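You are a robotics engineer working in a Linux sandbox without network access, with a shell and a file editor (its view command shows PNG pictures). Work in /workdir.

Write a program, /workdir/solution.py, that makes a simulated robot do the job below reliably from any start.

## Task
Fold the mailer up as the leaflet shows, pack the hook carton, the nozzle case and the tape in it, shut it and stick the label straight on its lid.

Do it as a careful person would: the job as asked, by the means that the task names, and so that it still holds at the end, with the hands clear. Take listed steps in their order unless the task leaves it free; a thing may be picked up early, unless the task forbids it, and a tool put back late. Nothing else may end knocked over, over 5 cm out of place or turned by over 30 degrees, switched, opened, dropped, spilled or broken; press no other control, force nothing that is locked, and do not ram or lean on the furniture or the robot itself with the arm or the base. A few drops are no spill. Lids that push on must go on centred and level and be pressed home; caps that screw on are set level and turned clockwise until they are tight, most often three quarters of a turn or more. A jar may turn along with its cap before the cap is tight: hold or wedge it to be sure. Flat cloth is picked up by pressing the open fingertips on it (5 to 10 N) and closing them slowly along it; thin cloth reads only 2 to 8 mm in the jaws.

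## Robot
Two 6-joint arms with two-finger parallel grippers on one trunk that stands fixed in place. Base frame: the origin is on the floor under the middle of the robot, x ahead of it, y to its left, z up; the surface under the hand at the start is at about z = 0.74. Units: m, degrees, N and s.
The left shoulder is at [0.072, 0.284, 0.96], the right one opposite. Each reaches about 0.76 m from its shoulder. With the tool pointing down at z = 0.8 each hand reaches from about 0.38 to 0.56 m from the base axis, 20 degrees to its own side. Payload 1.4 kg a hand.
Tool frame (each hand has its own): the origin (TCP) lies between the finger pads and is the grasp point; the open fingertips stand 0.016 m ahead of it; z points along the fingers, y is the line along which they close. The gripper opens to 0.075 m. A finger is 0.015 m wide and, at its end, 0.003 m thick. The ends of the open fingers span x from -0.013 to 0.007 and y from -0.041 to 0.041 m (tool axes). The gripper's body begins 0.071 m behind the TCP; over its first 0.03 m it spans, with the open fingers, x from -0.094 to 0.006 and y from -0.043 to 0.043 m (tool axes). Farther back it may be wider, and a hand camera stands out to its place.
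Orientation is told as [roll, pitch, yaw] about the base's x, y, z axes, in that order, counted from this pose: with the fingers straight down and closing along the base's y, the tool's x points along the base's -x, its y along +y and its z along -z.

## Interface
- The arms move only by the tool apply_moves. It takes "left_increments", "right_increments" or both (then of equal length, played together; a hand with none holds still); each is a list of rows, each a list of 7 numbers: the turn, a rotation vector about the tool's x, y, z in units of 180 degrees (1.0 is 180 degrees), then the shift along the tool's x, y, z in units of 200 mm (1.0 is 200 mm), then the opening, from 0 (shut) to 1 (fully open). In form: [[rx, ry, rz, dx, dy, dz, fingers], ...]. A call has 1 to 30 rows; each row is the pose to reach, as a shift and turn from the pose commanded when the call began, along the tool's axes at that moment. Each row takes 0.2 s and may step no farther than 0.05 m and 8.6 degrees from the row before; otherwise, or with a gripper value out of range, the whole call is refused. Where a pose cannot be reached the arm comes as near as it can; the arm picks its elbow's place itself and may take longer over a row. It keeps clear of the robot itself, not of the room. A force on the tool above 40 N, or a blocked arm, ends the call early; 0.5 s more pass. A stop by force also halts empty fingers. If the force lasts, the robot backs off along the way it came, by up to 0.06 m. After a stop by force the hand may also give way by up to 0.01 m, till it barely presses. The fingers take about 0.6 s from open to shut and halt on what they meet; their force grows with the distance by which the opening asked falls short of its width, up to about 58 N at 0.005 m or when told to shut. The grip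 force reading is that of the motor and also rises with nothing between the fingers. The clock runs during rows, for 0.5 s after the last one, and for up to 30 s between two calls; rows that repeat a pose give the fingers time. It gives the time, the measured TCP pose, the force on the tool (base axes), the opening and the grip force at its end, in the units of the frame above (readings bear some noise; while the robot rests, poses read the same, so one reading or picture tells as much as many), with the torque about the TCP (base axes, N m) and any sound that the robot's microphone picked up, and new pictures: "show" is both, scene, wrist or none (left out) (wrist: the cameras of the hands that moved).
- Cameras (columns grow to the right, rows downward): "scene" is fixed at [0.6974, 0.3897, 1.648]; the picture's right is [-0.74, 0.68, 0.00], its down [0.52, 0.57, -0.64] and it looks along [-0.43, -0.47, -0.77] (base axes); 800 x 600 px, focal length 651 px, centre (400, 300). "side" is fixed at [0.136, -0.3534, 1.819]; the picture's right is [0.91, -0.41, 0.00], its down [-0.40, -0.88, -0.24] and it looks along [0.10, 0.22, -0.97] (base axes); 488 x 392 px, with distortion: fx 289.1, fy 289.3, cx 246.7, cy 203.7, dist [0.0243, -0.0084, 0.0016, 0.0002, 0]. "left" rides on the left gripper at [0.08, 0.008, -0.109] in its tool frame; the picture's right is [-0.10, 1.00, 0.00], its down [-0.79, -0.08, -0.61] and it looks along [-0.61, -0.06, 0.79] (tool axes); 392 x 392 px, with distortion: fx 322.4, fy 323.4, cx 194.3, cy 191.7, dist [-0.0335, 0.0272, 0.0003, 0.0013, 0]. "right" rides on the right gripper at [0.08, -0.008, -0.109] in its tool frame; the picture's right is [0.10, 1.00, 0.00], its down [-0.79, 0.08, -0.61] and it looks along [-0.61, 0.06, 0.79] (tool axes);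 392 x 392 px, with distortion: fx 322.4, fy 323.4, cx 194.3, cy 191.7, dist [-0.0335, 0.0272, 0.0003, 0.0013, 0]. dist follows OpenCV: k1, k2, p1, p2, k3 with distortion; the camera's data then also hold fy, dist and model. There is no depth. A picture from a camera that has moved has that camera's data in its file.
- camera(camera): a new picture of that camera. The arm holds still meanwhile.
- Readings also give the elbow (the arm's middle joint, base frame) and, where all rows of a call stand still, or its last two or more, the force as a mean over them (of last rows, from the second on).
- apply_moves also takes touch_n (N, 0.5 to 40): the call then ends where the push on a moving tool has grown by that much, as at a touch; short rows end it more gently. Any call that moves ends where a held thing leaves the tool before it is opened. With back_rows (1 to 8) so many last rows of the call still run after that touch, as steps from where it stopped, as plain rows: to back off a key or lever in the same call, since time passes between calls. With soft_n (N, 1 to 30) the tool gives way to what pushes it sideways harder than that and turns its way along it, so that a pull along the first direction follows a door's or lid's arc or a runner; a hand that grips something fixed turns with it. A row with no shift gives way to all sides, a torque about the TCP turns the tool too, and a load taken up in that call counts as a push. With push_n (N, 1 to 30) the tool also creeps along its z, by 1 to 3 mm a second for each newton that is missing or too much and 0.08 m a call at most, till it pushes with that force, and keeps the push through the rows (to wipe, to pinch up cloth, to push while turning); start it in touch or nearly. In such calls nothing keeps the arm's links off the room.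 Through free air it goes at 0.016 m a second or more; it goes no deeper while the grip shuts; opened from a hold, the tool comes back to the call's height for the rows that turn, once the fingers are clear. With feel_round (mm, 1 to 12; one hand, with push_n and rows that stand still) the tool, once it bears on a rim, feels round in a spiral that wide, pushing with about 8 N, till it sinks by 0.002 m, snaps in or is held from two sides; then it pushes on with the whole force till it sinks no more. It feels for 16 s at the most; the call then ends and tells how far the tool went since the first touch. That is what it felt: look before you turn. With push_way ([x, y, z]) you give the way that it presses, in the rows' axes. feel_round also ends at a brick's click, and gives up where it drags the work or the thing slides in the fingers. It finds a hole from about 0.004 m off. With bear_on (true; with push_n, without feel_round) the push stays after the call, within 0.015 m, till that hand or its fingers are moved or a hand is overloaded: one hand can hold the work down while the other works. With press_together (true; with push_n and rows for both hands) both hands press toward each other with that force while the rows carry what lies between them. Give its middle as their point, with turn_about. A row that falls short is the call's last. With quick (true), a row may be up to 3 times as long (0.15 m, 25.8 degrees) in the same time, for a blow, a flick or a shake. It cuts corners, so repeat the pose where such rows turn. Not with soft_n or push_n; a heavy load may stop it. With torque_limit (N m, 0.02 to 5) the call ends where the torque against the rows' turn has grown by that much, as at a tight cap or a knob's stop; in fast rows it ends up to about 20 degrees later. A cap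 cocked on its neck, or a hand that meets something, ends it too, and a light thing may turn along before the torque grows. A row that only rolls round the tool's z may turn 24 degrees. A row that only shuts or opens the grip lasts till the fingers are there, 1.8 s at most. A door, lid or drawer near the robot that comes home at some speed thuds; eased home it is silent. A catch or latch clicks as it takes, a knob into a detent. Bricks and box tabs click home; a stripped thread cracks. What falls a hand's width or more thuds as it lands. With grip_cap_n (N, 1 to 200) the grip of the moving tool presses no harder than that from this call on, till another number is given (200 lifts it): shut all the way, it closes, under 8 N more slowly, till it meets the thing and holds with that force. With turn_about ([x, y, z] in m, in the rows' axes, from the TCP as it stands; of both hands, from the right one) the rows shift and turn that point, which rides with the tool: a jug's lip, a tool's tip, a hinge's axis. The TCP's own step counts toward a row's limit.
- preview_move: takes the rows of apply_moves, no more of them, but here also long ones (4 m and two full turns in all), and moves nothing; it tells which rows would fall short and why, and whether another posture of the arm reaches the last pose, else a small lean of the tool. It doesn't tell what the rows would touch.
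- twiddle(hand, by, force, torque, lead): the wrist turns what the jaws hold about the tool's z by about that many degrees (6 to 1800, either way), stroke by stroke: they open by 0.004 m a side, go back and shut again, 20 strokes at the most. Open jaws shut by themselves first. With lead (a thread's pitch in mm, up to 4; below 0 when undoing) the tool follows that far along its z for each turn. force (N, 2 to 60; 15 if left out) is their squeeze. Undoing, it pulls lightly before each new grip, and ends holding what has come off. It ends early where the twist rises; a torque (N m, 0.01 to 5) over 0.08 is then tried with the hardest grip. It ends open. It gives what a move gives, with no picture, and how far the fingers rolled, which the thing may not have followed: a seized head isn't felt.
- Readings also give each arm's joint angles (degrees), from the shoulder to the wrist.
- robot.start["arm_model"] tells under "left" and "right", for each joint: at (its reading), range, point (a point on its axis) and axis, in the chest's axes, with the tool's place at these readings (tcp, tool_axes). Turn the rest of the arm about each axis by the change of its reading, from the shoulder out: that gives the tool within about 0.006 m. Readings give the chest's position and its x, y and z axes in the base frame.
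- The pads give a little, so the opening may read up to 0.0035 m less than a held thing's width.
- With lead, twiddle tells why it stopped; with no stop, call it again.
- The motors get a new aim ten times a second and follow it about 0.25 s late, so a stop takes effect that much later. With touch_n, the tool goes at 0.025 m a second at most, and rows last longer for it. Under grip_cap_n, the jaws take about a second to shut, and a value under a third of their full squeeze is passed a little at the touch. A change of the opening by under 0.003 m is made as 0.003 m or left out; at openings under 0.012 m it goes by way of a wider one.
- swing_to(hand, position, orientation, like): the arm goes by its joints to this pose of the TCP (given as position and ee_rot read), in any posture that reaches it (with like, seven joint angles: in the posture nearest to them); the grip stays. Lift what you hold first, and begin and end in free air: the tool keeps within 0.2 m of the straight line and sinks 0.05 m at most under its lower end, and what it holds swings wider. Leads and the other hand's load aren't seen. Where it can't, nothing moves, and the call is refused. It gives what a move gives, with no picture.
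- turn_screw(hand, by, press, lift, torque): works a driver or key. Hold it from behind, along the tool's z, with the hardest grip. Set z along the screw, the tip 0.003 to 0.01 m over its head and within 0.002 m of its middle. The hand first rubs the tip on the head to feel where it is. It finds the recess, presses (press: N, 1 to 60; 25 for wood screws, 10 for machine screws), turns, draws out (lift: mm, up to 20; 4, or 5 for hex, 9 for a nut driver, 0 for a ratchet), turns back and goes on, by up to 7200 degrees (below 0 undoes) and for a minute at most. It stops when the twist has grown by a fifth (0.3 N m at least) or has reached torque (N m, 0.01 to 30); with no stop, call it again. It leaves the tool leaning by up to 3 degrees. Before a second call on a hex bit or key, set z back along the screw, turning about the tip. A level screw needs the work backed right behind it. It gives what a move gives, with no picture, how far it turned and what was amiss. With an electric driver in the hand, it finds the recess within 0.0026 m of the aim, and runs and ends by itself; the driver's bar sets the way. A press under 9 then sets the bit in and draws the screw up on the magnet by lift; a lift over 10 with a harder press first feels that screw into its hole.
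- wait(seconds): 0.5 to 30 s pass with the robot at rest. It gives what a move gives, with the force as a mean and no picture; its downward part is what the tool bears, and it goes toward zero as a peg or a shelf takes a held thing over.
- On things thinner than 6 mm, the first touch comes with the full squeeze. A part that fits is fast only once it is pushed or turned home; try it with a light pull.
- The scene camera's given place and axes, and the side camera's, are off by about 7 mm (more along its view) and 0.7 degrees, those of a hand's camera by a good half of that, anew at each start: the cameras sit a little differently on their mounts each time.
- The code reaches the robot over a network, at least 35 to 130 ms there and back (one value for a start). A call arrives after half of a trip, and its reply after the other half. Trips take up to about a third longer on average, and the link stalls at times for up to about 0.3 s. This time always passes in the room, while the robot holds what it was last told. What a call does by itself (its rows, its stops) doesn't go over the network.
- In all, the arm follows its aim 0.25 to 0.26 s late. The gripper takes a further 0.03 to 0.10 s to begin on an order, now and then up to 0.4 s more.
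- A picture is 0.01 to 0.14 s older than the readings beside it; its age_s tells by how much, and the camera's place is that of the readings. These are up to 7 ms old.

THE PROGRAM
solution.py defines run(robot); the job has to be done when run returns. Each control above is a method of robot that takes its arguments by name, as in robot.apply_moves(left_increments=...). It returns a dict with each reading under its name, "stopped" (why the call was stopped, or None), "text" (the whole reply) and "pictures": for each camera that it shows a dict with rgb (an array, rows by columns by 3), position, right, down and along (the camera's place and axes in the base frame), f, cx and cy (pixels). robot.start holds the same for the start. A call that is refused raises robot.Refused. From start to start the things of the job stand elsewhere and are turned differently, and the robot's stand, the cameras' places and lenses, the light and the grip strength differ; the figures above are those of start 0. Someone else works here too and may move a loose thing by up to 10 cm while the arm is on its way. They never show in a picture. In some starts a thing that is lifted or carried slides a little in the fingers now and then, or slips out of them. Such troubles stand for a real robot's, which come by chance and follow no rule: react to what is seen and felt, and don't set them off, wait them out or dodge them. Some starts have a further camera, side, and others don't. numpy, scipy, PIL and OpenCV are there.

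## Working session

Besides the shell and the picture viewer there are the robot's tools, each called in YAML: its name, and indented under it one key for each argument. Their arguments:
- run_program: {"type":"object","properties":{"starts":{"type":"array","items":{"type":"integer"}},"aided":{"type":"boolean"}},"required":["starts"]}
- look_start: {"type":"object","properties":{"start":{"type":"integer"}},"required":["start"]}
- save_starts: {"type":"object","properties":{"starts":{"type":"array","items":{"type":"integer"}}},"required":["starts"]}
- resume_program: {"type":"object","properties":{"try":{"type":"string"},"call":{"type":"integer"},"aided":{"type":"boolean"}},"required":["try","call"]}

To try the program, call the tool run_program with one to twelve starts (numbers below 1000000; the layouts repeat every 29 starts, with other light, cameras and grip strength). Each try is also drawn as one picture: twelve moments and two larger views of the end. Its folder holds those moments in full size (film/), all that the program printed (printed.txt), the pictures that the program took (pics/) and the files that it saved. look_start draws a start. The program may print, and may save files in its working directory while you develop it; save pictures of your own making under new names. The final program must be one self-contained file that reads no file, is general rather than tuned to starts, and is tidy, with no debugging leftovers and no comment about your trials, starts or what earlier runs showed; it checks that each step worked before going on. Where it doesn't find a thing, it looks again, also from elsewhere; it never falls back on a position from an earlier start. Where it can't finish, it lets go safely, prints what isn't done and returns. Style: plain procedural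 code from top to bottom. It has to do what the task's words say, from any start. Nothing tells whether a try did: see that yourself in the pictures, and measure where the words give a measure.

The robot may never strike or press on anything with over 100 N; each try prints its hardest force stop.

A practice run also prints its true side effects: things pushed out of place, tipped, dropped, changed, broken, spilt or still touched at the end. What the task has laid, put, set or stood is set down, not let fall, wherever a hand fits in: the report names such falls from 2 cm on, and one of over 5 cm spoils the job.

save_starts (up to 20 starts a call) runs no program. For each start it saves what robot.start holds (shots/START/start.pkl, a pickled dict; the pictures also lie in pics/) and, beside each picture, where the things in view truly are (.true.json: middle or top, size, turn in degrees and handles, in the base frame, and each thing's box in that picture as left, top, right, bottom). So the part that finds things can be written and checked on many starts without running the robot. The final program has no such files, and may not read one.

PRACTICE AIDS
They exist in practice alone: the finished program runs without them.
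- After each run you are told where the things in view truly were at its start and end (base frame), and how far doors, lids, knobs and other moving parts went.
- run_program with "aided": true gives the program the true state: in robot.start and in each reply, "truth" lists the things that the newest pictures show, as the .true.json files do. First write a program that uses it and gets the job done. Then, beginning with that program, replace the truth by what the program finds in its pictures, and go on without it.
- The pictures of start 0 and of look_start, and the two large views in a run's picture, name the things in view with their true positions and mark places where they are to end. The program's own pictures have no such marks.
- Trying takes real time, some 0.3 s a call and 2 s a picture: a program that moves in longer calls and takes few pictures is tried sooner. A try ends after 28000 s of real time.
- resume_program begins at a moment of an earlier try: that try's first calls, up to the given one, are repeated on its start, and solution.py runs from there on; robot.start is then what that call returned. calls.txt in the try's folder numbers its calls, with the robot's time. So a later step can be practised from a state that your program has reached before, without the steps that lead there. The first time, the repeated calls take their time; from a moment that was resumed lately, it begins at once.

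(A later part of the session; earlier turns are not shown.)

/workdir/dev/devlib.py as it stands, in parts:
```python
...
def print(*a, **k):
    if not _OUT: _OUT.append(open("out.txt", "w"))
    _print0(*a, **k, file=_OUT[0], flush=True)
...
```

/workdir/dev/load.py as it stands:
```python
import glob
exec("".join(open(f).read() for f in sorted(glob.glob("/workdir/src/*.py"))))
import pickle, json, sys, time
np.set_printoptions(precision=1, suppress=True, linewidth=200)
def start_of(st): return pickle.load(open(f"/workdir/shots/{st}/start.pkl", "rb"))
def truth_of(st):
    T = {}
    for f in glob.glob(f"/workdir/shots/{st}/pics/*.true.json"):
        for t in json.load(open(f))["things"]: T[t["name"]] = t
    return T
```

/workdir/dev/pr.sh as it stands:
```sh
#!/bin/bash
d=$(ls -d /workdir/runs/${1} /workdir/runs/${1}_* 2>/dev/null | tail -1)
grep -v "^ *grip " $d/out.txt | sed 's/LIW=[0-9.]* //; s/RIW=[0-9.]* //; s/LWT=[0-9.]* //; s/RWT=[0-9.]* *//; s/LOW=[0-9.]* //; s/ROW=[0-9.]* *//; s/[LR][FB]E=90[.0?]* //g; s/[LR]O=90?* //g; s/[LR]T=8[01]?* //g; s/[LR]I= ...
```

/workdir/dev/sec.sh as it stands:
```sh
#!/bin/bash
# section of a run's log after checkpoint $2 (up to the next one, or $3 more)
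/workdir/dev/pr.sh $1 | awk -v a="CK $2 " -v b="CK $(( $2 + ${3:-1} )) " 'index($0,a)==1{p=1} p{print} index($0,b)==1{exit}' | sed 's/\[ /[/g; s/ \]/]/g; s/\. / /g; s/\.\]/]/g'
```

```bash
cd /workdir && for r in 120_start30 120_start33 120_start41; do echo == $r; dev/sec.sh $r 3 4 | grep -v "^     " | cut -c1-170 | grep -v "^[0-9]* -\?[0-9]* \|^peak\|^squeezed\|^lean\|^close look\|^  spot"; done
```

```text
== 120_start30
CK 3 call 355 t 460.3 wall 1139
search hook carton 0.81
 spot error [1.4 -2.2] -1
gripped 32 False r tip [71.2 -481.4 10.3] lag [1.1 0.3 0.3] rot [0.1 0.1 -0] F [-1.4 0.6 1.4] op 47.3 
down r tip [5.5 49.6 13.6] lag [-1.1 -0.4 0.6] rot [-0.4 -0.1 0] F [-2.9 -3.2 7.1] op 47.3 
pack:6 c377 t490 (391 -10 -1) moved -0 1 -0 err [0.1 0.4 0.3] tilt 0.3 sh 0.98 
packed hook carton 0.79 [5.3 48.1]
 items hook 6 48 11 y1 t0
search nozzle case 0.81
 spot error [4.8 -0.6] -1
gripped 32 False r tip [130.6 -419.4 9.1] lag [0.4 0.9 -0.9] rot [-0.1 0.1 -0.1] F [0.7 -0.6 1.3] op 39.8 
down r tip [7 0.1 12.4] lag [0.4 0.1 -0.6] rot [-0.4 0 -0.2] F [0.2 0.2 1.1] op 39.8 
pack:6 c400 t524 (391 -9 -1) moved 0 1 -0 err [0.3 0.6 0.3] tilt 0.4 sh 0.98 
packed nozzle case 0.83 [4 -1.9]
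 items hook 6 50 11 y1 t0 nozz 6 -3 11 y0 t0
search tape 0.87
 spot error [3.1 2] 43
gripped 32 False r tip [184.1 -358.8 9.6] lag [-0.8 0.1 -0.4] rot [0 0.1 0] F [-1 0.2 0.6] op 47.9 
down r tip [7.3 -48.8 23.4] lag [0.7 1.2 10.4] rot [-0.9 -0.5 0.6] F [-9.9 -1.9 29.2] op 47.9 
pack:6 c423 t555 (391 -9 -1) moved 0 0 0 err [0.1 0.6 0.3] tilt 0.4 sh 0.97 
packed tape 0.61 [4.7 -49.9]
 items hook 5 50 11 y1 t0 nozz 10 -2 11 y-1 t0 tape 6 -50 11 y-34 t0
CK 4 call 424 t 559.5 wall 1269
crease_lid:1 c429 t562 (390 -10 -1) moved -1 -1 0 err [-0.3 0.1 0.5] tilt 0.4 sh 0.96 
crease_lid:5 c442 t578 (446 -9 -1) moved -4 1 -1 err [-1.1 1.3 0.1] tilt 0.7 sh 0.97 
 l tip [-17.5 93 41.3] lag [41.9 -20.5 30.9] rot [-4.8 -10.4 1.7] F [-2 0.2 18.6] op 8.5 
 r tip [107.7 -49.1 138.1] lag [0.1 0.9 8.5] rot [0.6 -2.5 0.6] F [-1.8 -0.9 5.7] op 2.0 
crease_lid:8 c456 t603 (445 -9 -1) moved -0 -0 0 err [-1.6 1.1 0.2] tilt 0.6 sh 0.96 lid=-5/-9 flap=77/78
fold_wing:3 c465 t611 (414 5 0) moved 9 -0 0 err [-1 0.1 0.3] tilt 1.9 sh 0.96 
fold_wing:7 c477 t631 (413 6 0) moved -1 1 0 err [-1.2 0.5 0.2] tilt 0.7 sh 0.97 RW=50/50
 r tip [59.6 -59 112.6] lag [0.7 -1 -2.7] rot [-0.8 -0.1 -0.4] F [-2.9 -1.4 1] op 10.9 
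fold_wing:10 c488 t647 (414 7 1) moved 1 1 1 err [-1.8 0.4 0.1] tilt 0.3 sh 0.98 RW=89/87
fold_wing:3 c505 t666 (411 -116 0) moved 6 4 0 err [-0.7 -1.2 0.4] tilt 0.9 sh 0.97 
fold_wing:7 c517 t686 (411 -116 0) moved -0 0 0 err [0 -1.1 0.3] tilt 0.6 sh 0.96 LW=50/50
 l tip [61.3 61.9 114.1] lag [0.9 3.9 -1.1] rot [0.5 0.2 0.5] F [-2.9 3.7 1.5] op 10.9 
fold_wing:10 c528 t701 (413 -117 -0) moved 2 -1 -1 err [-0.1 -1 0.6] tilt 0.4 sh 0.97 LW=86/85
CK 5 call 528 t 701.3 wall 1720
STOP out of reach
SHORT out of reach ['right hand out of reach, approached as far as the arm can: row 4 (row 4: the arm would meet the other arm; short by 0.0
STOP out of reach
SHORT out of reach ['right hand out of reach, approached as far as the arm can: row 1 (row 1: the arm would meet the other arm; short by 0.0
close:4 c541 t714 (422 -99 -11) moved 7 -17 6 err [-0.1 0.4 0.2] tilt 0.5 sh 0.99 
-2 90 BW=90.2 FW=89.6 LLW=85.1 L=-4.5 RLW=86.8 TF=100.8
 r tip [41.2 1.4 170.3] lag [-1.2 1.4 -2.3] rot [0 0.5 0.4] F [5.4 1.4 3] op 49.0 
 r tip [32.8 1.6 157.7] lag [-1.2 1.6 -2.1] rot [0.2 0.6 0.2] F [-4.1 -2.8 0.8] op 49.0 
 r tip [21.3 1.9 145.3] lag [-2.6 1.9 -1.5] rot [0.2 0.5 0.5] F [-5.3 -2.6 2] op 41.1 
 r tip [13.7 0.7 144] lag [-2 0.7 -3.5] rot [0 1 0.5] F [2.7 3.1 2.4] op 41.1 
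 r tip [-3.4 0.1 136.1] lag [-1.7 0.1 -0.9] rot [0.4 0.3 -0.2] F [2.3 3.5 0.6] op 41.1 
 r tip [-16.3 0.3 122.2] lag [-0.5 0.3 0.4] rot [0.4 0 -0.1] F [0.9 1.4 2] op 41.1 
 r tip [-22.3 0.6 106.5] lag [1.1 0.6 3] rot [0.1 -1 -0.3] F [-2.2 -1.3 3.7] op 41.1 
 r tip [-26.4 0.5 91.5] lag [0.6 0.5 2.7] rot [-0.2 -0.7 0.1] F [0.1 -0.2 3.4] op 37.4 
 r tip [-38.2 1.6 89.7] lag [5.1 1.6 3.9] rot [0 -1.9 0] F [-0.8 -2 1.9] op 45.6 
 r tip [-44.1 1.1 87.4] lag [3.8 1.1 0.6] rot [-0.2 -1.1 0.2] F [-0.6 -1.8 2.3] op 45.6 
 r tip [-48.4 0.9 61.7] lag [4.5 0.9 2.2] rot [-0.2 -1.5 0.1] F [-2.2 -3 8.3] op 45.6 
close:7 c573 t744 (423 -100 -11) moved 2 -1 -1 err [0.2 -0.5 0.2] tilt 0.1 sh 0.99 lid=101/91 flap=76/88
CK 6 call 573 t 743.5 wall 1816
search label 0.86
label 0.69 share 0.80 level 69.7 [-3.9 3.9 0.3] 35 20
 spot error [-6.1 4.4] 1
shut ([0.424, 0.314, 0.823], -117.0, 0, [0.814, 0.832])
off ([0.412, 0.31, 0.861], -119.0, 47, [0.815, 0.908])
label error [2.7 1.9 -0.9] level 68.2 share 1.00 [0.2 -0.1 -0.4 -0.1 0.3 -0.2]
 TRUE label [5.5 -17.6 8] yaw -1 tilt 1 z [65 82] lid 91.3
label error [2.4 1.8 -0.8] level 68.6 share 0.97 [-1.3 0.8 -0.6 -0.1 0.2 0.8]
 TRUE label [6.3 -17.4 7] yaw -1 tilt 2 z [65 81] lid 91.0
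ROOM left [2]
label error [2.1 1.7 -0.8] level 68.3 share 0.97 [-3.1 -0.7 -0.3 -0.1 0.3 1.8]
 TRUE label [6.1 -16.9 7] yaw -1 tilt 2 z [65 81] lid 90.8
ROOM left [1]
label error [1.8 1.7 -0.8] level 68.2 share 0.97 [-5.2 -1.4 -0 -0.1 0.2 2.5]
 TRUE label [5.9 -16.9 7] yaw -1 tilt 2 z [65 81] lid 90.8
ROOM left [1]
label error [1.5 1.5 -0.6] level 68.4 share 1.00 [-7 -2.4 -0.2 -0.1 0.2 3]
 TRUE label [5.9 -17.4 7] yaw -2 tilt 2 z [65 81] lid 90.7
pinned r tip [27.2 -39.8 67.7] lag [-4.8 0.2 2.2] rot [0.1 1.1 0.5] F [-1.6 -4.3 11.7] op 0.0 
pinned TRUE label [5.9 -17.4 6] yaw -2 tilt 3 z [64 81] lid 91.4
ROOM left [1]
ROOM left [-2]
STOP out of reach
SHORT out of reach ['left hand out of reach, approached as far as the arm can: row 6 (row 6: joint 6 at its end (1 is at the shoulder); shor
free TRUE label [5.9 -17.4 0] yaw -1 tilt 3 z [64 69] lid 91.4
ROOM left [1]
label:4 c615 t811 (413 -103 -8) moved -9 -5 4 err [-0.2 -0.6 0.3] tilt 0.7 sh 0.84 lid=101/91 flap=76/88
label error [3.4 2.5 -0.4] level 66.4 share 0.83 [-0.2 2 -0.4 -0.2 0.2 0.3]
 TRUE label [5.9 -17.4 0] yaw -1 tilt 3 z [64 68] lid 91.4
CK 7 call 617 t 815.4 wall 1971
== 120_start33
CK 3 call 375 t 488.3 wall 1173
search hook carton 0.69
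 spot error [-4 -0.6] -0
gripped 32 False r tip [-17.1 -295 9.7] lag [-0.2 0.4 -0.3] rot [-0 0.1 0.2] F [-0.1 -0.1 0.3] op 46.9 
down r tip [6.5 50.2 15.4] lag [-0.1 0.2 2.4] rot [-0.1 -0 0.2] F [-3 -3.6 8] op 46.9 
pack:6 c397 t518 (396 -10 -1) moved -1 2 -1 err [0.3 0.9 0.2] tilt 0.8 sh 0.99 
packed hook carton 0.78 [10.8 50.3]
 items hook 10 49 11 y2 t0
search nozzle case 0.86
 spot error [-4.3 0.5] -0
gripped 32 False r tip [-34.6 -372.6 8.9] lag [0.6 0.7 -1.1] rot [0 0.1 0] F [-0.5 0.6 -0.4] op 39.5 
down r tip [5.9 0.7 13] lag [-0.7 0.7 0] rot [0.1 0.2 0.1] F [1.7 1.7 0.4] op 39.5 
pack:6 c420 t551 (396 -10 -1) moved -0 0 -0 err [0.1 0.9 0.6] tilt 0.8 sh 0.99 
packed nozzle case 0.80 [6 0.1]
 items hook 9 52 11 y1 t0 nozz 6 -0 11 y1 t0
search tape 0.79
 spot error [-4.6 -0.4] 19
gripped 32 False r tip [-57.2 -450.8 8.8] lag [0.2 0.6 -1.2] rot [0 0.1 0.1] F [0.6 -0.9 -0.5] op 47.0 
down r tip [7.2 -50.8 14.4] lag [0.6 -0.8 1.4] rot [-0.4 -0.1 -0.2] F [-2.2 -2.7 6.5] op 47.0 
pack:6 c443 t583 (395 -12 -1) moved -1 -2 1 err [0.2 0.6 0.5] tilt 0.8 sh 0.99 
packed tape 0.49 [8.8 -49.9]
 items hook 9 52 11 y2 t0 nozz 8 7 11 y-1 t0 tape 7 -49 11 y13 t0
CK 4 call 444 t 586.7 wall 1304
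crease_lid:1 c449 t590 (395 -14 -1) moved -0 -2 -0 err [0.4 -1 0.5] tilt 0.2 sh 0.98 
crease_lid:5 c462 t605 (447 -22 -1) moved -3 -7 -1 err [0.5 0.7 0.8] tilt 0.6 sh 0.96 
 l tip [-20 94.5 41.5] lag [42.4 -24.5 31.5] rot [-6.2 -10.8 1.9] F [1.1 -1.8 17] op 8.6 
 r tip [107.2 -49 133.7] lag [-0.5 1 4.1] rot [0.4 -0.8 0.8] F [-6.8 -1.8 5.5] op 2.2 
crease_lid:8 c476 t630 (447 -22 -1) moved 0 0 0 err [0.8 0.8 0.9] tilt 0.7 sh 0.97 lid=-10/-9 flap=79/79
fold_wing:3 c485 t638 (411 -0 -0) moved 6 -5 -0 err [0.3 -1.1 0.4] tilt 1.8 sh 0.97 lid=-7/-9
fold_wing:7 c497 t658 (412 2 0) moved 1 2 1 err [0.6 -0.7 0.2] tilt 0.6 sh 0.99 RW=49/49
 r tip [60.2 -60.5 113.3] lag [1.5 -2.5 -2.1] rot [-0.7 0.4 -0.7] F [2 -3.1 0.6] op 9.6 
fold_wing:10 c508 t674 (413 4 1) moved 1 2 1 err [-0 -0.7 0.4] tilt 0.5 sh 0.98 RW=84/82
fold_wing:3 c525 t692 (403 4 0) moved -2 -1 0 err [-0.4 -1.1 0.7] tilt 0.3 sh 0.97 
fold_wing:7 c537 t711 (404 3 -0) moved 1 -1 -1 err [-0.4 -0.4 0.5] tilt 0.5 sh 0.98 LW=51/50
 l tip [59.7 60.2 113.9] lag [0.1 2.2 -1.3] rot [0.8 0.3 0.1] F [-2.9 1.3 0.8] op 11.0 
fold_wing:10 c548 t728 (404 2 -1) moved 0 -1 -0 err [-0.4 -1.1 0.6] tilt 0.3 sh 0.96 LW=90/88 RW=86/82
CK 5 call 548 t 727.6 wall 1756
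STOP out of reach
SHORT out of reach ['right hand out of reach, approached as far as the arm can: row 4 (row 4: the arm would meet the other arm; short by 0.0
STOP out of reach
SHORT out of reach ['right hand out of reach, approached as far as the arm can: row 1 (row 1: the arm would meet the other arm; short by 0.0
close:4 c561 t740 (414 -5 -9) moved -10 13 8 err [0.3 0.3 0.8] tilt 0.7 sh 0.99 
-3 90 BW=90.0 FW=89.5 LLW=88.3 L=-5.8 RLW=81.4 TF=99.0
 r tip [43 0.5 172] lag [-0.6 0.5 -1] rot [0.2 0.4 0.1] F [1.3 -0.4 2.4] op 51.6 
 r tip [34 1 160.9] lag [-1.1 1 0.5] rot [0.2 0.2 0.1] F [2.3 0.6 2.8] op 47.8 
 r tip [22 0.6 147.1] lag [-1.8 0.6 0.3] rot [0.3 0.8 -0.1] F [3.5 2.6 2.4] op 40.8 
 r tip [14.7 -0.5 146.4] lag [-1 -0.5 -1] rot [-0 0.7 0] F [2.6 4 2.8] op 40.9 
 r tip [2 -0.1 139] lag [3.6 -0.1 1.9] rot [-0.1 -0.5 -0.7] F [1.8 0.5 3.7] op 41.0 
 r tip [-9.3 0.2 129.1] lag [6.4 0.2 7.4] rot [0.5 -1.8 -0.8] F [2 0.1 4.8] op 41.0 
 r tip [-22.1 0.2 108.1] lag [1.3 0.2 4.6] rot [0.3 -0.5 -0.3] F [0.3 1.1 3.8] op 40.9 
 r tip [-25.3 0.1 94.5] lag [1.7 0.1 5.6] rot [-0 -1.2 -0.1] F [-0.2 0.3 4.5] op 37.3 
 r tip [-38.2 1.4 90.1] lag [5.1 1.4 4.3] rot [-0.1 -1.7 -0.1] F [1.3 0.6 0.7] op 46.0 
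 r tip [-44.8 1.8 88.9] lag [3.1 1.8 2.1] rot [0.2 -1.3 0.1] F [-3.1 -3.1 2.5] op 45.8 
 r tip [-48.9 1.5 62.9] lag [4.1 1.5 3.4] rot [0.3 -1.7 -0.1] F [0.7 0 6.7] op 45.8 
close:7 c593 t770 (413 -5 -9) moved -1 0 -0 err [0.3 0.7 0.4] tilt 0.8 sh 0.95 lid=87/91 flap=77/88 RW=84/89 RT=81/92 RI=99/87
CK 6 call 593 t 769.6 wall 1847
search label 0.85
label 0.51 share 0.58 level 73.4 [-5.5 -0.1 -0.8] 65 45
 spot error [-4.8 0.7] 0
STOP out of reach
SHORT out of reach ["left hand out of reach, approached as far as the arm can: row 5 (row 5: the arm would meet the robot's body; short by 0
shut ([0.289, 0.362, 0.829], -79.0, 0, [0.814, 0.843])
off ([0.29, 0.353, 0.866], -75.0, 56, [0.815, 0.918])
label error [0 0 0] level 68.5 share 0.00 [2.3 -2.6 -1.1 0.2 0.3 -1.2]
 TRUE label [6.5 -2.1 13] yaw 3 tilt 9 z [68 91] lid 91.3
pinned r tip [28.9 -41.8 67] lag [-3.1 -1.8 3.5] rot [0.1 0.7 0.3] F [0.4 -2.6 10.6] op 0.0 
pinned TRUE label [6.5 -2.1 13] yaw 2 tilt 12 z [67 91] lid 91.4
free TRUE label [6.3 -1.1 4] yaw 3 tilt 8 z [67 74] lid 91.4
label:4 c629 t835 (415 -7 -10) moved 2 -2 -1 err [0.9 1 0.7] tilt 1.3 sh 0.89 lid=88/91 flap=77/88 RW=84/89 RT=81/92 RI=99/87
label error [2.7 18.8 3.6] level 66.6 share 0.95 [-0.7 -0.4 0.7 0.1 0.1 0]
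 TRUE label [5.2 -0.3 0] yaw 3 tilt 3 z [64 69] lid 91.4
CK 7 call 631 t 839.6 wall 2002
== 120_start41
CK 3 call 370 t 483.3 wall 1183
search hook carton 0.88
 spot error [1.1 -2.4] -0
gripped 0 False r tip [-130.1 -353.9 11.2] lag [-1 1.2 1.2] rot [0.1 0.1 0.1] F [0.5 -0.9 1.7] op 47.4 
search hook carton 0.87
 spot error [2 -2.4] -2
gripped 32 False r tip [-130.7 -351.9 9.8] lag [-0.4 1.2 -0.2] rot [0.2 0.2 0.1] F [-0.9 -0.5 1] op 47.4 
down r tip [6.1 50.5 14.7] lag [-0.5 0.5 1.7] rot [-0.3 0.2 0.1] F [-2 -2.5 1.9] op 47.4 
pack:6 c404 t534 (393 -10 0) moved -1 2 -1 err [-0.4 0.3 0.4] tilt 0.3 sh 0.98 
packed hook carton 0.81 [8.1 50]
 items hook 8 48 11 y2 t0
search nozzle case 0.78
 spot error [0.3 -4.8] 1
gripped 32 True r tip [-156.1 -437.7 11.1] lag [-0.4 0.4 1.1] rot [0.1 0.2 0.1] F [0.6 -0.9 -0.5] op 61.8 
down r tip [2.3 2.6 16] lag [2.3 2.6 3] rot [0.6 -0.6 0] F [-1.6 -0.3 4.2] op 61.8 
pack:6 c428 t573 (392 -21 3) moved -1 -10 3 err [-0.6 -0.1 0.6] tilt 0.6 sh 0.99 
packed nozzle case 0.85 [4 -0.2]
 items hook 8 47 11 y2 t0 nozz 4 -4 11 y-1 t0
search tape 0.77
 spot error [1.5 -4.2] 20
gripped 32 False r tip [-196.7 -491.9 9.7] lag [-1 0 -0.3] rot [-0.6 0.1 0.2] F [-0.9 -1.1 2.2] op 48.0 
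down r tip [5.7 -49.8 13.8] lag [-0.9 0.2 0.8] rot [-0.2 0.2 0] F [-1.2 -0.6 2] op 48.0 
pack:6 c451 t606 (391 -24 3) moved -1 -3 1 err [-0.3 -0.2 0.4] tilt 0.5 sh 0.98 
packed tape 0.65 [1.4 -44.2]
 items hook 10 52 11 y-2 t0 nozz 6 8 11 y-2 t0 tape 2 -48 11 y-5 t0
CK 4 call 452 t 610.8 wall 1361
crease_lid:1 c457 t614 (391 -23 3) moved 0 0 -0 err [-0.5 0.2 0.1] tilt 0.2 sh 0.97 
crease_lid:5 c470 t629 (445 -22 -1) moved -5 3 -1 err [0.5 2.3 -0.1] tilt 0.7 sh 0.88 
 l tip [-20.7 92.1 40.6] lag [40.5 -22.1 30.8] rot [-5 -10.4 1.8] F [-1.4 -0.1 18.4] op 8.6 
 r tip [105.2 -48.6 137.8] lag [-2.5 1.4 8.2] rot [0.6 -1.6 1.5] F [-0.8 -2 5.9] op 2.2 
crease_lid:8 c484 t655 (444 -22 -1) moved -1 -0 0 err [-0.7 2.2 0.4] tilt 0.7 sh 0.96 lid=-9/-12 flap=78/79
fold_wing:3 c493 t662 (406 6 -0) moved 1 1 -0 err [0.1 1.7 0.5] tilt 0.8 sh 0.97 
fold_wing:7 c505 t683 (408 7 0) moved 2 1 0 err [0.1 1.8 0.3] tilt 1.0 sh 0.99 RW=51/50
 r tip [61.2 -60.4 114.8] lag [1 -2.4 -0.4] rot [-0.6 -0.2 -0.5] F [-1.8 -2.1 0.8] op 10.9 
fold_wing:10 c516 t699 (410 9 1) moved 2 2 1 err [0.3 1.6 0.2] tilt 0.9 sh 0.99 RW=87/85
fold_wing:3 c533 t717 (402 -74 -0) moved -3 1 -0 err [-0.8 0.2 0.2] tilt 0.2 sh 0.95 
fold_wing:7 c545 t736 (402 -74 -0) moved 0 -0 -0 err [-0.6 -0 0.7] tilt 0.7 sh 0.94 LW=51/50
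 l tip [62 60.6 113.3] lag [0.6 2.6 -1.7] rot [0.5 0.2 0.3] F [1.3 2.6 0.9] op 11.5 
fold_wing:10 c556 t752 (403 -76 -1) moved 1 -2 -1 err [-1.2 -0.3 0.5] tilt 0.4 sh 0.95 LW=88/85
CK 5 call 556 t 752.3 wall 1828
STOP out of reach
SHORT out of reach ['right hand out of reach, approached as far as the arm can: row 4 (row 4: the arm would meet the other arm; short by 0.0
STOP out of reach
SHORT out of reach ['right hand out of reach, approached as far as the arm can: row 1 (row 1: the arm would meet the other arm; short by 0.0
close:4 c569 t765 (417 -71 -12) moved -4 4 5 err [0.3 0.8 0.5] tilt 0.6 sh 0.99 LW=89/85
-6 90 BW=90.1 FW=89.6 LLW=85.1 L=-9.6 RLW=84.6 TF=95.8
 r tip [48.7 0.1 177.1] lag [-0.1 0.1 2.5] rot [0.8 -0.2 0.1] F [1 -0.4 2.9] op 48.6 
-2 102 BW=90.2 FW=89.6 LLW=85.1 L=-4.4 RLW=84.6 TF=106.4
 r tip [40 0.3 164] lag [0.3 0.3 1.7] rot [0.7 -0.2 -0.3] F [-2 -2.5 0.7] op 48.6 
 r tip [24.9 1.4 148.1] lag [1 1.4 1.3] rot [0.9 -0 -0.2] F [1.4 -0 2.1] op 40.6 
 r tip [13.1 0.1 147.1] lag [-2.6 0.1 -0.3] rot [0.4 0.6 -0.3] F [1.9 2.5 0.9] op 41.0 
 r tip [-1.9 0.3 137.9] lag [-0.2 0.3 0.8] rot [0.6 0.1 -0.6] F [2.1 2.3 0.6] op 41.0 
 r tip [-14.6 -0.3 124.9] lag [1.1 -0.3 3.2] rot [0.5 -0.5 -0.6] F [0.2 -0.1 4.2] op 41.0 
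 r tip [-22.3 0.3 109.4] lag [1.1 0.3 6] rot [0.7 -0.8 -0.4] F [-0.9 0.1 4.4] op 41.0 
 r tip [-25.4 1.7 95.5] lag [1.6 1.7 6.6] rot [0.3 -1.2 -0.4] F [-1.9 -2 3.4] op 36.5 
 r tip [-37.6 3.8 92.6] lag [5.7 3.8 6.8] rot [0.8 -2.2 -0.3] F [-0.3 -0.8 1.2] op 44.8 
 r tip [-42.8 4 91.2] lag [5.1 4 4.3] rot [0.9 -1.9 -0.3] F [-0.5 -2.5 2.6] op 44.8 
 r tip [-47.5 3.2 63.6] lag [5.4 3.2 4] rot [0.9 -1.5 -0.4] F [-0.9 -1.8 7.2] op 44.5 
close:7 c601 t795 (416 -70 -11) moved -1 1 1 err [0.1 1 0.2] tilt 0.2 sh 0.99 lid=99/91 flap=78/88
CK 6 call 601 t 794.9 wall 1920
search label 0.86
label 0.61 share 0.68 level 71.9 [-4.8 4.1 0.3] 65 30
 spot error [-6.4 2.7] 0
shut ([0.341, 0.3, 0.829], -65.0, 0, [0.814, 0.843])
off ([0.334, 0.292, 0.868], -63.0, 59, [0.815, 0.921])
label error [2.8 1 -0.8] level 69.7 share 0.97 [1.5 -0.1 -0.1 -0 0.2 0]
 TRUE label [6.3 -16.9 8] yaw -1 tilt 2 z [65 82] lid 90.5
label error [2.3 1 -0.5] level 69.8 share 1.00 [0.2 0.2 -0.2 -0 0.2 0.7]
 TRUE label [5.3 -17.5 8] yaw -0 tilt 2 z [66 82] lid 90.4
label error [2.2 1 -0.5] level 69.8 share 0.99 [-1 0.5 -0.3 -0.1 0.3 1.3]
 TRUE label [6.2 -17.8 8] yaw -1 tilt 2 z [66 82] lid 90.4
label error [1.7 0.9 -0.4] level 69.8 share 1.00 [-3.4 -0.1 -0.1 -0.1 0.2 1.9]
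 TRUE label [6.1 -17.4 8] yaw -0 tilt 1 z [66 82] lid 90.3
label error [1.5 0.7 -0.5] level 70.0 share 1.00 [-5.1 -0.7 -0.2 -0.1 0.1 2]
 TRUE label [6.1 -17.4 8] yaw -0 tilt 1 z [66 82] lid 90.3
pinned r tip [28.8 -39.4 68.8] lag [-3.2 0.6 6.1] rot [0.9 0.6 0.1] F [-0.7 -3.6 10.9] op 0.0 
pinned TRUE label [6 -17.9 8] yaw 0 tilt 1 z [66 82] lid 90.2
free TRUE label [6 -17.9 0] yaw 0 tilt 3 z [64 68] lid 91.4
label:4 c647 t867 (406 -72 -9) moved -10 -4 3 err [0.1 -0.9 0.4] tilt 0.6 sh 0.88 lid=99/92 flap=78/88
label error [3.6 1.9 0.1] level 67.3 share 0.84 [0.4 2.3 -0.2 -0.1 0.1 0.3]
 TRUE label [6 -17.9 0] yaw 0 tilt 3 z [64 68] lid 91.5
CK 7 call 649 t 871.9 wall 2106
```

```bash
cd /workdir && ls start0/pics shots/0/pics 2>/dev/null; python3 - <<'EOF'
import json,glob
for f in sorted(glob.glob("/workdir/shots/0/pics/*scene*.true.json")):
    d=json.load(open(f))
    for t in (d if isinstance(d,list) else d.get("things",d)):
        if not t["name"].startswith("mailer ") or "inside" in t["name"] or t["name"]=="mailer lid": print(t)
EOF
grep -n "LABEL_PLACE" -r dev/*.py | head; cat src/d_spot.py
```

```text
shots/0/pics:
000_left.json
000_left.png
000_left.true.json
000_right.json
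000_right.png
000_right.true.json
000_scene.json
000_scene.png
000_scene.true.json
000_side.json
000_side.png
000_side.true.json

start0/pics:
000_left.json
000_left.png
000_right.json
000_right.png
000_scene.json
000_scene.png
000_side.json
000_side.png
{'name': 'mailer', 'centre': [0.306, -0.111, 0.741], 'size': [0.186, 0.108, 0.003], 'yaw': -69.0, 'tilt': 0, 'foot_top_z': [0.74, 0.743], 'box': [321, 314, 449, 404]}
{'name': 'hook carton', 'centre': [0.335, -0.547, 0.752], 'size': [0.075, 0.048, 0.016], 'yaw': 154.0, 'tilt': 0, 'foot_top_z': [0.744, 0.76], 'box': [209, 213, 251, 242]}
{'name': 'mailer inside', 'top': [0.31, -0.11, 0.743], 'size': [0.142, 0.081], 'yaw': -69.0}
{'name': 'nozzle case', 'centre': [0.375, -0.477, 0.752], 'size': [0.062, 0.04, 0.016], 'yaw': 144.0, 'tilt': 0, 'foot_top_z': [0.744, 0.76], 'box': [213, 244, 249, 267]}
{'name': 'tape', 'centre': [0.415, -0.407, 0.752], 'size': [0.049, 0.049, 0.016], 'yaw': -30.0, 'tilt': 0, 'foot_top_z': [0.744, 0.76], 'box': [219, 274, 248, 300]}
{'name': 'label', 'centre': [0.34, 0.284, 0.815], 'size': [0.1, 0.091, 0.0], 'yaw': -98.0, 'tilt': 0, 'foot_top_z': [0.814, 0.816], 'box': [512, 478, 620, 582]}
{'name': 'order tray', 'centre': [0.375, -0.477, 0.746], 'size': [0.13, 0.26, 0.012], 'yaw': 150.0, 'tilt': 0, 'foot_top_z': [0.74, 0.752], 'box': [196, 206, 272, 316]}


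# ---------------------------------------------------------------- seeing the other things

def patch(u0, u1, v0, v1):
    return np.array([(u0, v0), (u1, v0), (u1, v1), (u0, v1)], float)


def disc(radius):
    return radius * np.array([turn(Z, angle)[:2, 0] for angle in range(0, 360, 15)])


FEEDER = 75  # height of the label on it, mm
LABEL = patch(-45.5, 45.5, -50, 50)
# For each thing the height of its top (mm), the yaws to try, and for each shade the patches that it covers or shuns.
LOOKS = {
    "label": (FEEDER, range(-60, 61, 3), {"white": [(LABEL * 1.25, -1), (LABEL, 1)],
                                          "dark": [(patch(-15, 95, -58, 58), 1), (LABEL, 0)]}),
    "hook carton": (20, range(0, 360, 5), {"green": [(patch(-44, 44, 3, 30), -0.5), (patch(-37.5, 37.5, 8, 24), 1)],
                                           "white": [(patch(-37.5, 37.5, -24, 8), 1)]}),
    "nozzle case": (20, range(0, 180, 5), {"blue": [(patch(-31, 31, -20, 20), 1), (patch(-25, 25, -14, 14), -1)],
                                           "white": [(patch(-25, 25, -14, 14), 1)]}),
    "tape": (20, [0], {"yellow": [(disc(40), -0.3), (disc(24.5), 1), (disc(15), -1)]})}


def shades(rgb, seen):
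    """How far each spot of a top view has each shade, from 0 to 1."""
    (r, g, b), least = rgb.transpose(2, 0, 1), rgb.min(-1)
    ramps = {"green": 7 * (g - np.maximum(r, b)) / (g + 20) - 0.4,
             "blue": 7 * (b - r) / (b + 20) - 1.7,
             "yellow": np.minimum(8 * (np.minimum(r, g) - b) / (g + 20) - 3, g / 60 - 1.2),
             "white": 2 * least / (np.percentile(least[seen], 99.8) + 1) - 0.8,
             "dark": 4 - 5 * rgb.mean(-1) / (np.percentile(rgb[seen], 60) + 1)}
    return {shade: np.float32(np.clip(ramp, 0, 1) * seen) for shade, ramp in ramps.items()}


def spot(view, name, centre, half, cell):
    """Slide a thing's stencils over a top view. Gives how well they fit at best (0 to 1), and its x, y and yaw there."""
    height, yaws, stencils = LOOKS[name]
    masked = np.dstack([view.rgb, np.uint8(~robot_mask(view)) * 255])
    top, _ = top_view(view._replace(rgb=masked), centre, TABLE + height / 1000, half, cell)
    seen, best = top[..., 3] > 250, (0, None)
    if seen.sum() < 100:
        return best
    shade = shades(top[..., :3], seen)
    for yaw in yaws:
        score = 1
        for colour, patches in stencils.items():
            middle = int(max(np.linalg.norm(outline, axis=1).max() for outline, _ in patches) / 1000 / cell) + 2
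            stencil = np.zeros((8 * middle + 4,) * 2, np.float32)
            for outline, weight in patches:
                corners = (outline @ turn(Z, yaw)[:2, :2].T / 1000 / cell + middle) * 4 + 1.5
                cv2.fillPoly(stencil, [np.int32(corners[:, ::-1] * 16)], weight, shift=4)
            stencil = cv2.resize(stencil, None, fx=0.25, fy=0.25, interpolation=cv2.INTER_AREA)
            cover = cv2.filter2D(shade[colour], -1, stencil / stencil[stencil > 0].sum(), borderType=cv2.BORDER_CONSTANT)
            score = score * np.maximum(cover, 0) ** (1 / len(stencils))
        if score.max() > best[0]:
            index = np.array(np.unravel_index(score.argmax(), score.shape))
            best = (score.max(), np.r_[centre[:2] + (index - len(score) // 2) * cell, yaw])
    return best


def search(name, views=None):
    """Rough x, y and yaw of a thing, from the fixed cameras or else from a hand that looks round."""
    hand, cell, enough = ("left", 0.005, 0.65) if name == "label" else ("right", 0.003, 0.5)
    views, shoulder = views or [look(camera) for camera in S.fixed], np.array([0.06, 0.3 * SIGN[hand], 0.98])
    for heading in (0, 30, -30, 55, None):
        score, pose = max((spot(view, name, np.array([0.58, 0.27 * SIGN[hand]]), 0.42, cell) for view in views),
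                          key=lambda found: found[0])
        print("search", name, "%.2f" % score)  #dev
        if score > enough:
            return pose
        if heading is not None:
            R = turn(Z, -SIGN[hand] * heading)
            travel({hand: (shoulder + 0.25 * R[:, 0], R @ DOWN, JAW)})
            views = [look(camera) for camera in (hand, *S.fixed)]
    raise Failed("the %s is not found" % name)


def fit_label(view, pose, height, near=-45.5):
    """Put the label's edges, from this u on, on those in the picture.

    Gives its x, y and yaw, its height (mm) and the share of the edges that was found.
    """
    marks = np.array([(u, 50 * s, 0, 0, s, 0) for u in np.arange(near + 3, 44, 3) for s in (1, -1)] +
                     [(u, v, 0, np.sign(u), 0, 0) for u in (-45.5, 45.5) if u >= near for v in range(-46, 47, 3)])
    white = cv2.GaussianBlur(np.float32(view.rgb).min(-1), (0, 0), 0.7)
    white[robot_mask(view)] = np.nan
    guess, x = np.r_[pose[:2] * 1000, height + TABLE * 1000, pose[2]], np.zeros(4)

    def pixels(x, out, aside=0):
        points = marks[:, None, :3] + out[..., None] * marks[:, None, 3:] + aside * np.cross(marks[:, None, 3:], Z)
        return project(view.camera, (points @ turn(Z, guess[3] + x[3]).T + guess[:3] + x[:3]) / 1000)

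    for span in (16, 8, 4, 3):
        offsets = np.arange(-span - 1, span + 6.01, 0.5)
        line = cv2.remap(white, np.float32(pixels(x, offsets)), None, cv2.INTER_LINEAR, borderValue=np.nan)
        drop = np.nan_to_num(line[:, :-14] - np.max([line[:, 4:-10], line[:, 9:-5], line[:, 14:]], 0))
        shift, strength = peak(drop / np.nanmax(np.append(line, 1)), offsets[2:-12])
        use = strength > 0.15
        if use.sum() < 15:
            return pose, height, 0
        found = pixels(x, shift[:, None])
        along = pixels(x, shift[:, None], 1) - found
        across = along[..., ::-1] * [1, -1] / np.linalg.norm(along, axis=-1, keepdims=True)

        def misses(x):
            return ((pixels(x, np.zeros(1)) - found) * across).sum((1, 2))[use]

        x = robust_steps(misses, x, np.diag([0.002, 0.002, 0.002 * span ** 2, 0.01]), span / 4)[0]
    state = guess + x
    return np.r_[state[:2] / 1000, state[3]], state[2] - TABLE * 1000, (np.abs(misses(x)) < 1).sum() / len(marks)
```

View /workdir/runs/120_start30/film.png

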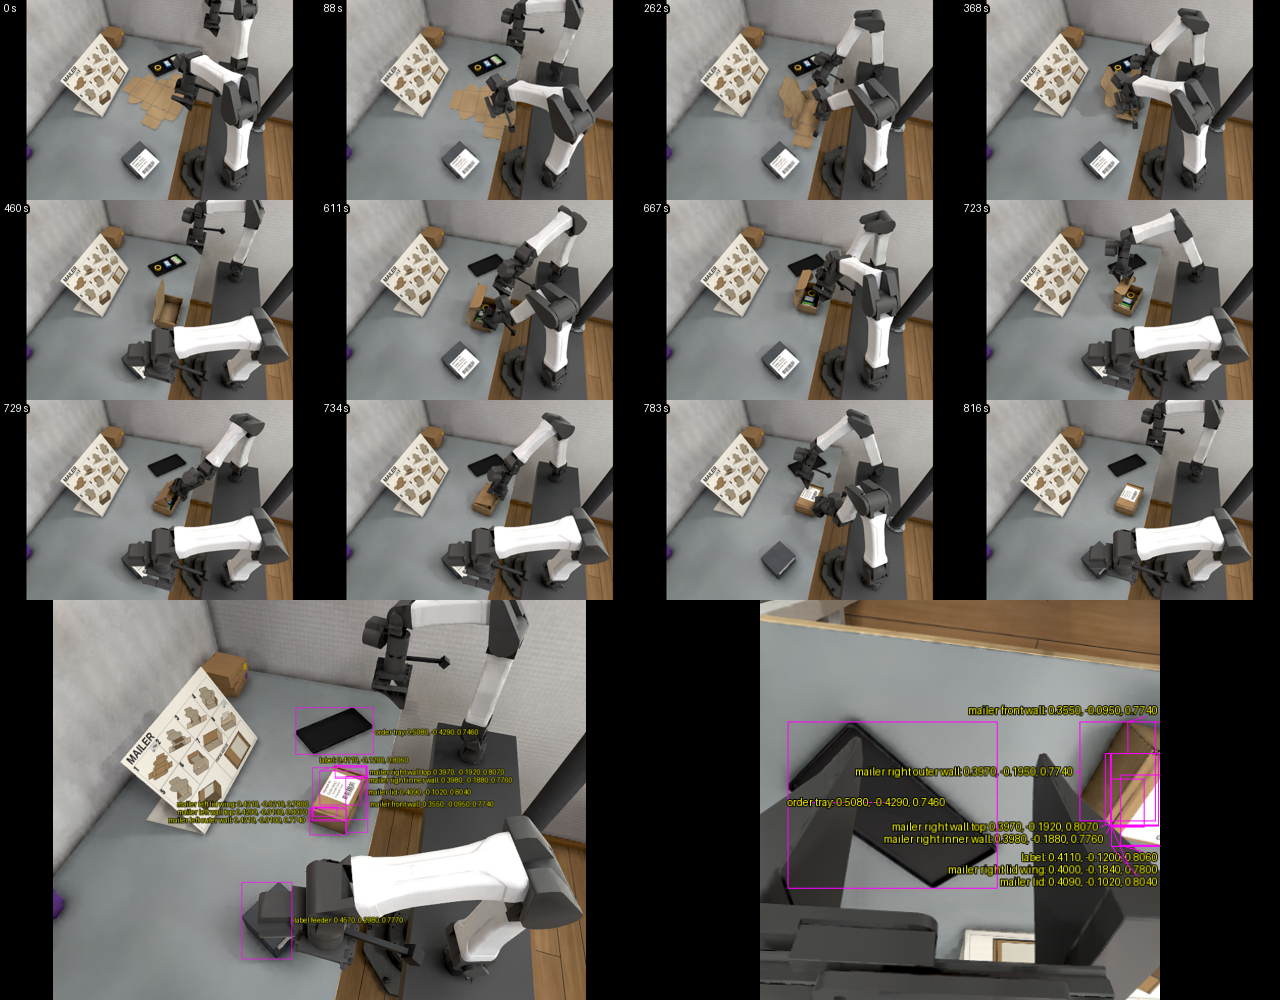

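```bash
cd /workdir && ls v | head -50; ls runs/120_start30/film; python3 - <<'EOF'
import cv2,glob
f=sorted(glob.glob("/workdir/runs/120_start30/film/*"))
im=cv2.imread(f[0]); print(f[0], im.shape)
EOF
```

```text
a.png
b.png
cal_006_start28.pkl
cal_006_start3.pkl
m0.png
m1.png
m2.png
00_0s.png
01_88s.png
02_262s.png
03_368s.png
04_460s.png
05_611s.png
06_667s.png
07_723s.png
08_729s.png
09_734s.png
10_783s.png
11_816s.png
/workdir/runs/120_start30/film/00_0s.png (400, 640, 3)
```

```bash
cd /workdir && python3 - <<'EOF'
import cv2,glob,numpy as np
fs=sorted(glob.glob("/workdir/shots/*/pics/000_scene.png"))
print(len(fs))
ims=[cv2.resize(cv2.imread(f),(200,150),interpolation=cv2.INTER_AREA) for f in fs[:30]]
for f,i in zip(fs,ims): cv2.putText(i,f.split("/")[3],(3,14),0,0.5,(0,0,255),1)
while len(ims)%6: ims.append(ims[0]*0)
cv2.imwrite("v/a.png",np.vstack([np.hstack(ims[i:i+6]) for i in range(0,len(ims),6)]))
EOF
```

```text
29
```

View /workdir/v/a.png

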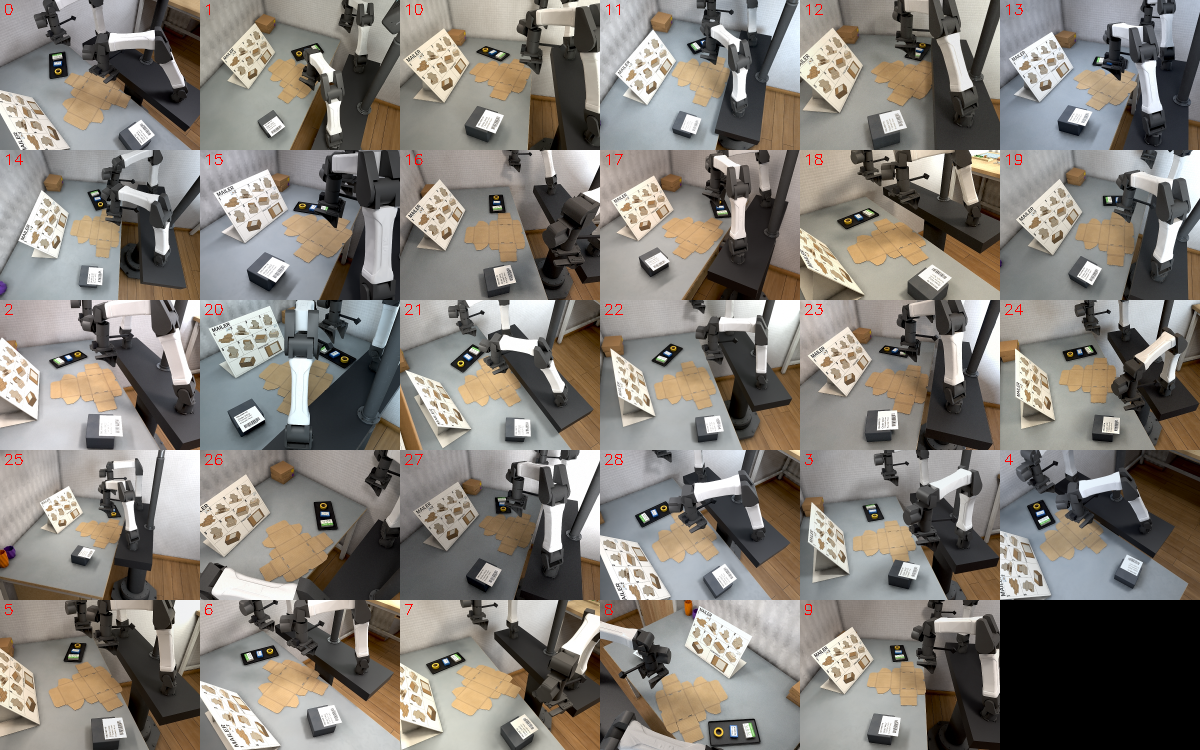

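```bash
cd /workdir && python3 - <<'EOF'
import cv2,glob,numpy as np
a=cv2.imread("shots/20/pics/000_scene.png")[40:340,20:370]
b=cv2.imread("shots/26/pics/000_scene.png")[80:420,0:310]
a=cv2.resize(a,None,fx=2.4,fy=2.4,interpolation=cv2.INTER_CUBIC); b=cv2.resize(b,(656,720),interpolation=cv2.INTER_CUBIC)
cv2.imwrite("v/a.png",np.hstack([a,b]))
EOF
```

```text
(no output)
```

View /workdir/v/a.png

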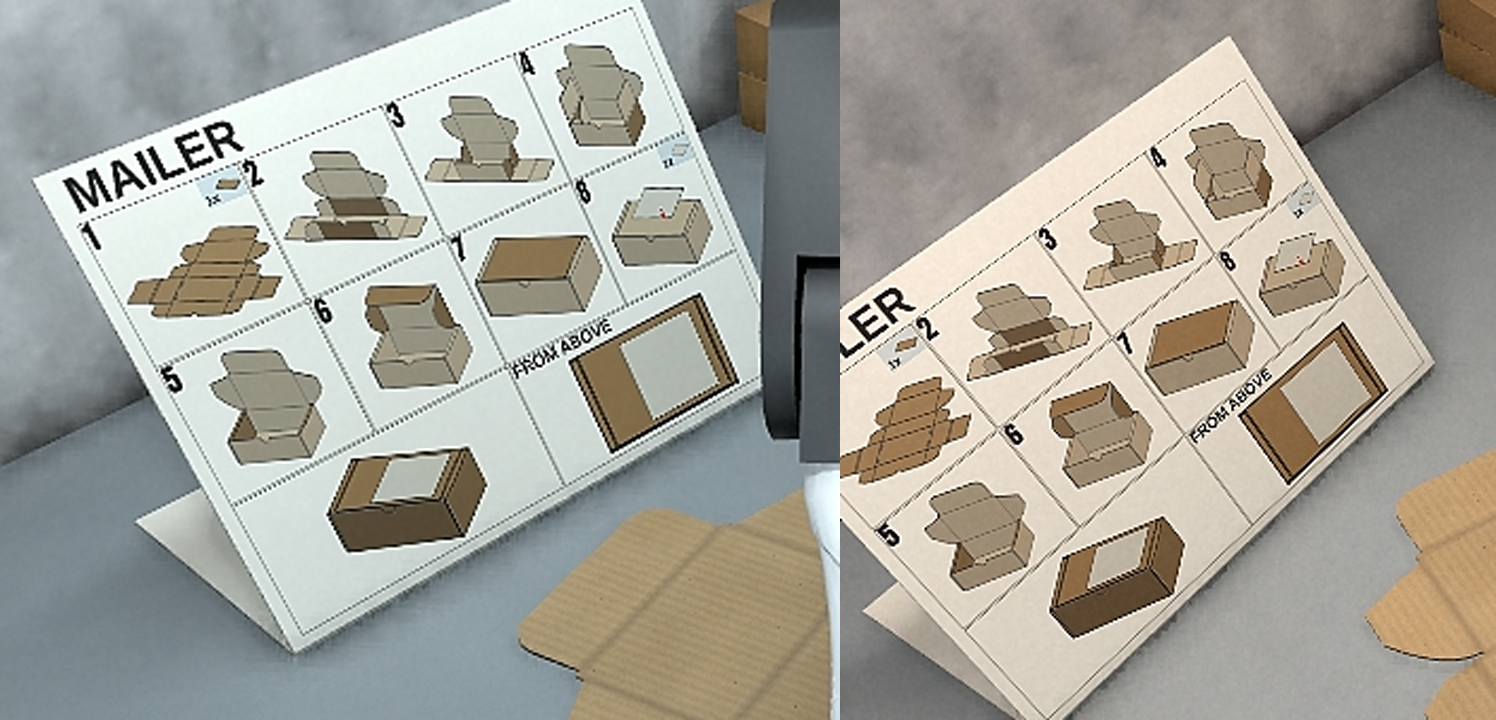

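```bash
cd /workdir && for r in $(ls runs | grep -E "^(10[0-9]|11[0-9])_"); do n=$(dev/pr.sh $r 2>/dev/null | grep -c "TRUE label"); if [ "$n" -gt 0 ]; then echo == $r; dev/pr.sh $r | grep -E "TRUE label|^label [0-9]|^label error|^shut \(|^off \(" | cut -c1-110 | sed 's/  */ /g' | awk 'NR<=7 || /^free/'; fi; done
```

```text
(no output)
```

```bash
cd /workdir && cat dev/pr.sh; ls runs | wc -l; ls runs | tail -45 | tr '\n' ' '; grep -l "label" runs/*/printed.txt runs/*/out.txt 2>/dev/null | tr '\n' ' '
```

```text
#!/bin/bash
d=$(ls -d /workdir/runs/${1} /workdir/runs/${1}_* 2>/dev/null | tail -1)
grep -v "^ *grip " $d/out.txt | sed 's/LIW=[0-9.]* //; s/RIW=[0-9.]* //; s/LWT=[0-9.]* //; s/RWT=[0-9.]* *//; s/LOW=[0-9.]* //; s/ROW=[0-9.]* *//; s/[LR][FB]E=90[.0?]* //g; s/[LR]O=90?* //g; s/[LR]T=8[01]?* //g; s/[LR]I=9[89]?* //g; s/  */ /g' | cut -c1-140
140
097_start28 098_start28 099_start28 100_start28 101_start28 102_start28 103_start28 104_start28 105_start28 106_start28 107_start28 108_start28 109_start28 110_start28 111_start28 112_start28 113_start28 114_start1 114_start12 114_start16 115_start1 115_start12 115_start17 115_start21 116_start1 117_start12 118_start1 118_start12 118_start17 118_start4 119_start1 119_start10 119_start12 119_start17 119_start4 119_start8 120_start30 120_start33 120_start37 120_start39 120_start41 120_start50 121_start39 122_start39 123_start39 runs/015_start28/printed.txt runs/104_start28/printed.txt runs/111_start28/printed.txt runs/112_start28/printed.txt runs/113_start28/printed.txt runs/115_start1/printed.txt runs/115_start21/printed.txt runs/115_start1/out.txt runs/115_start21/out.txt runs/118_start1/out.txt runs/118_start12/out.txt runs/118_start17/out.txt runs/118_start4/out.txt runs/119_start1/out.txt runs/119_start10/out.txt runs/119_start12/out.txt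 runs/119_start17/out.txt runs/119_start4/out.txt runs/119_start8/out.txt runs/120_start30/out.txt runs/120_start33/out.txt runs/120_start37/out.txt runs/120_start39/out.txt runs/120_start41/out.txt runs/120_start50/out.txt 
```

```bash
cd /workdir && for f in runs/11[123]_start28/printed.txt runs/115_start1/out.txt runs/115_start21/out.txt runs/11[89]*/out.txt; do if grep -q "label error" $f; then echo == $f; grep -E "TRUE label|^label [0-9]|^label error|^shut \(|^off \(" $f | cut -c1-120 | sed 's/  */ /g' | head -12; fi; done; python3 dev/show.py 120_start33 | tail -c 700
```

```text
cene'), (175, '8 115', 'scene'), (176, '14 118', 'scene'), (177, '27 118', 'scene'), (178, '40 118', 'scene'), (179, '52 118', 'scene'), (180, '63 118', 'scene'), (181, '68 30', 'scene'), (182, '72 12', 'scene'), (183, '90 5', 'scene'), (184, 'close:7', 'scene'), (185, 'close:7', 'side'), (186, 'close:7', 'left'), (187, 'close:7', 'right'), (188, 'close:7', 'scene'), (189, 'close:7', 'side'), (190, 'find label', 'left'), (191, 'shut', 'left'), (192, 'off', 'left'), (193, 'off', 'scene'), (194, 'laid', 'right'), (195, 'pinned', 'scene'), (196, 'free', 'scene'), (197, 'label:4', 'scene'), (198, 'label:4', 'side'), (199, 'label:4', 'left'), (200, 'label:4', 'right'), (201, 'label:4', 'right')]
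```

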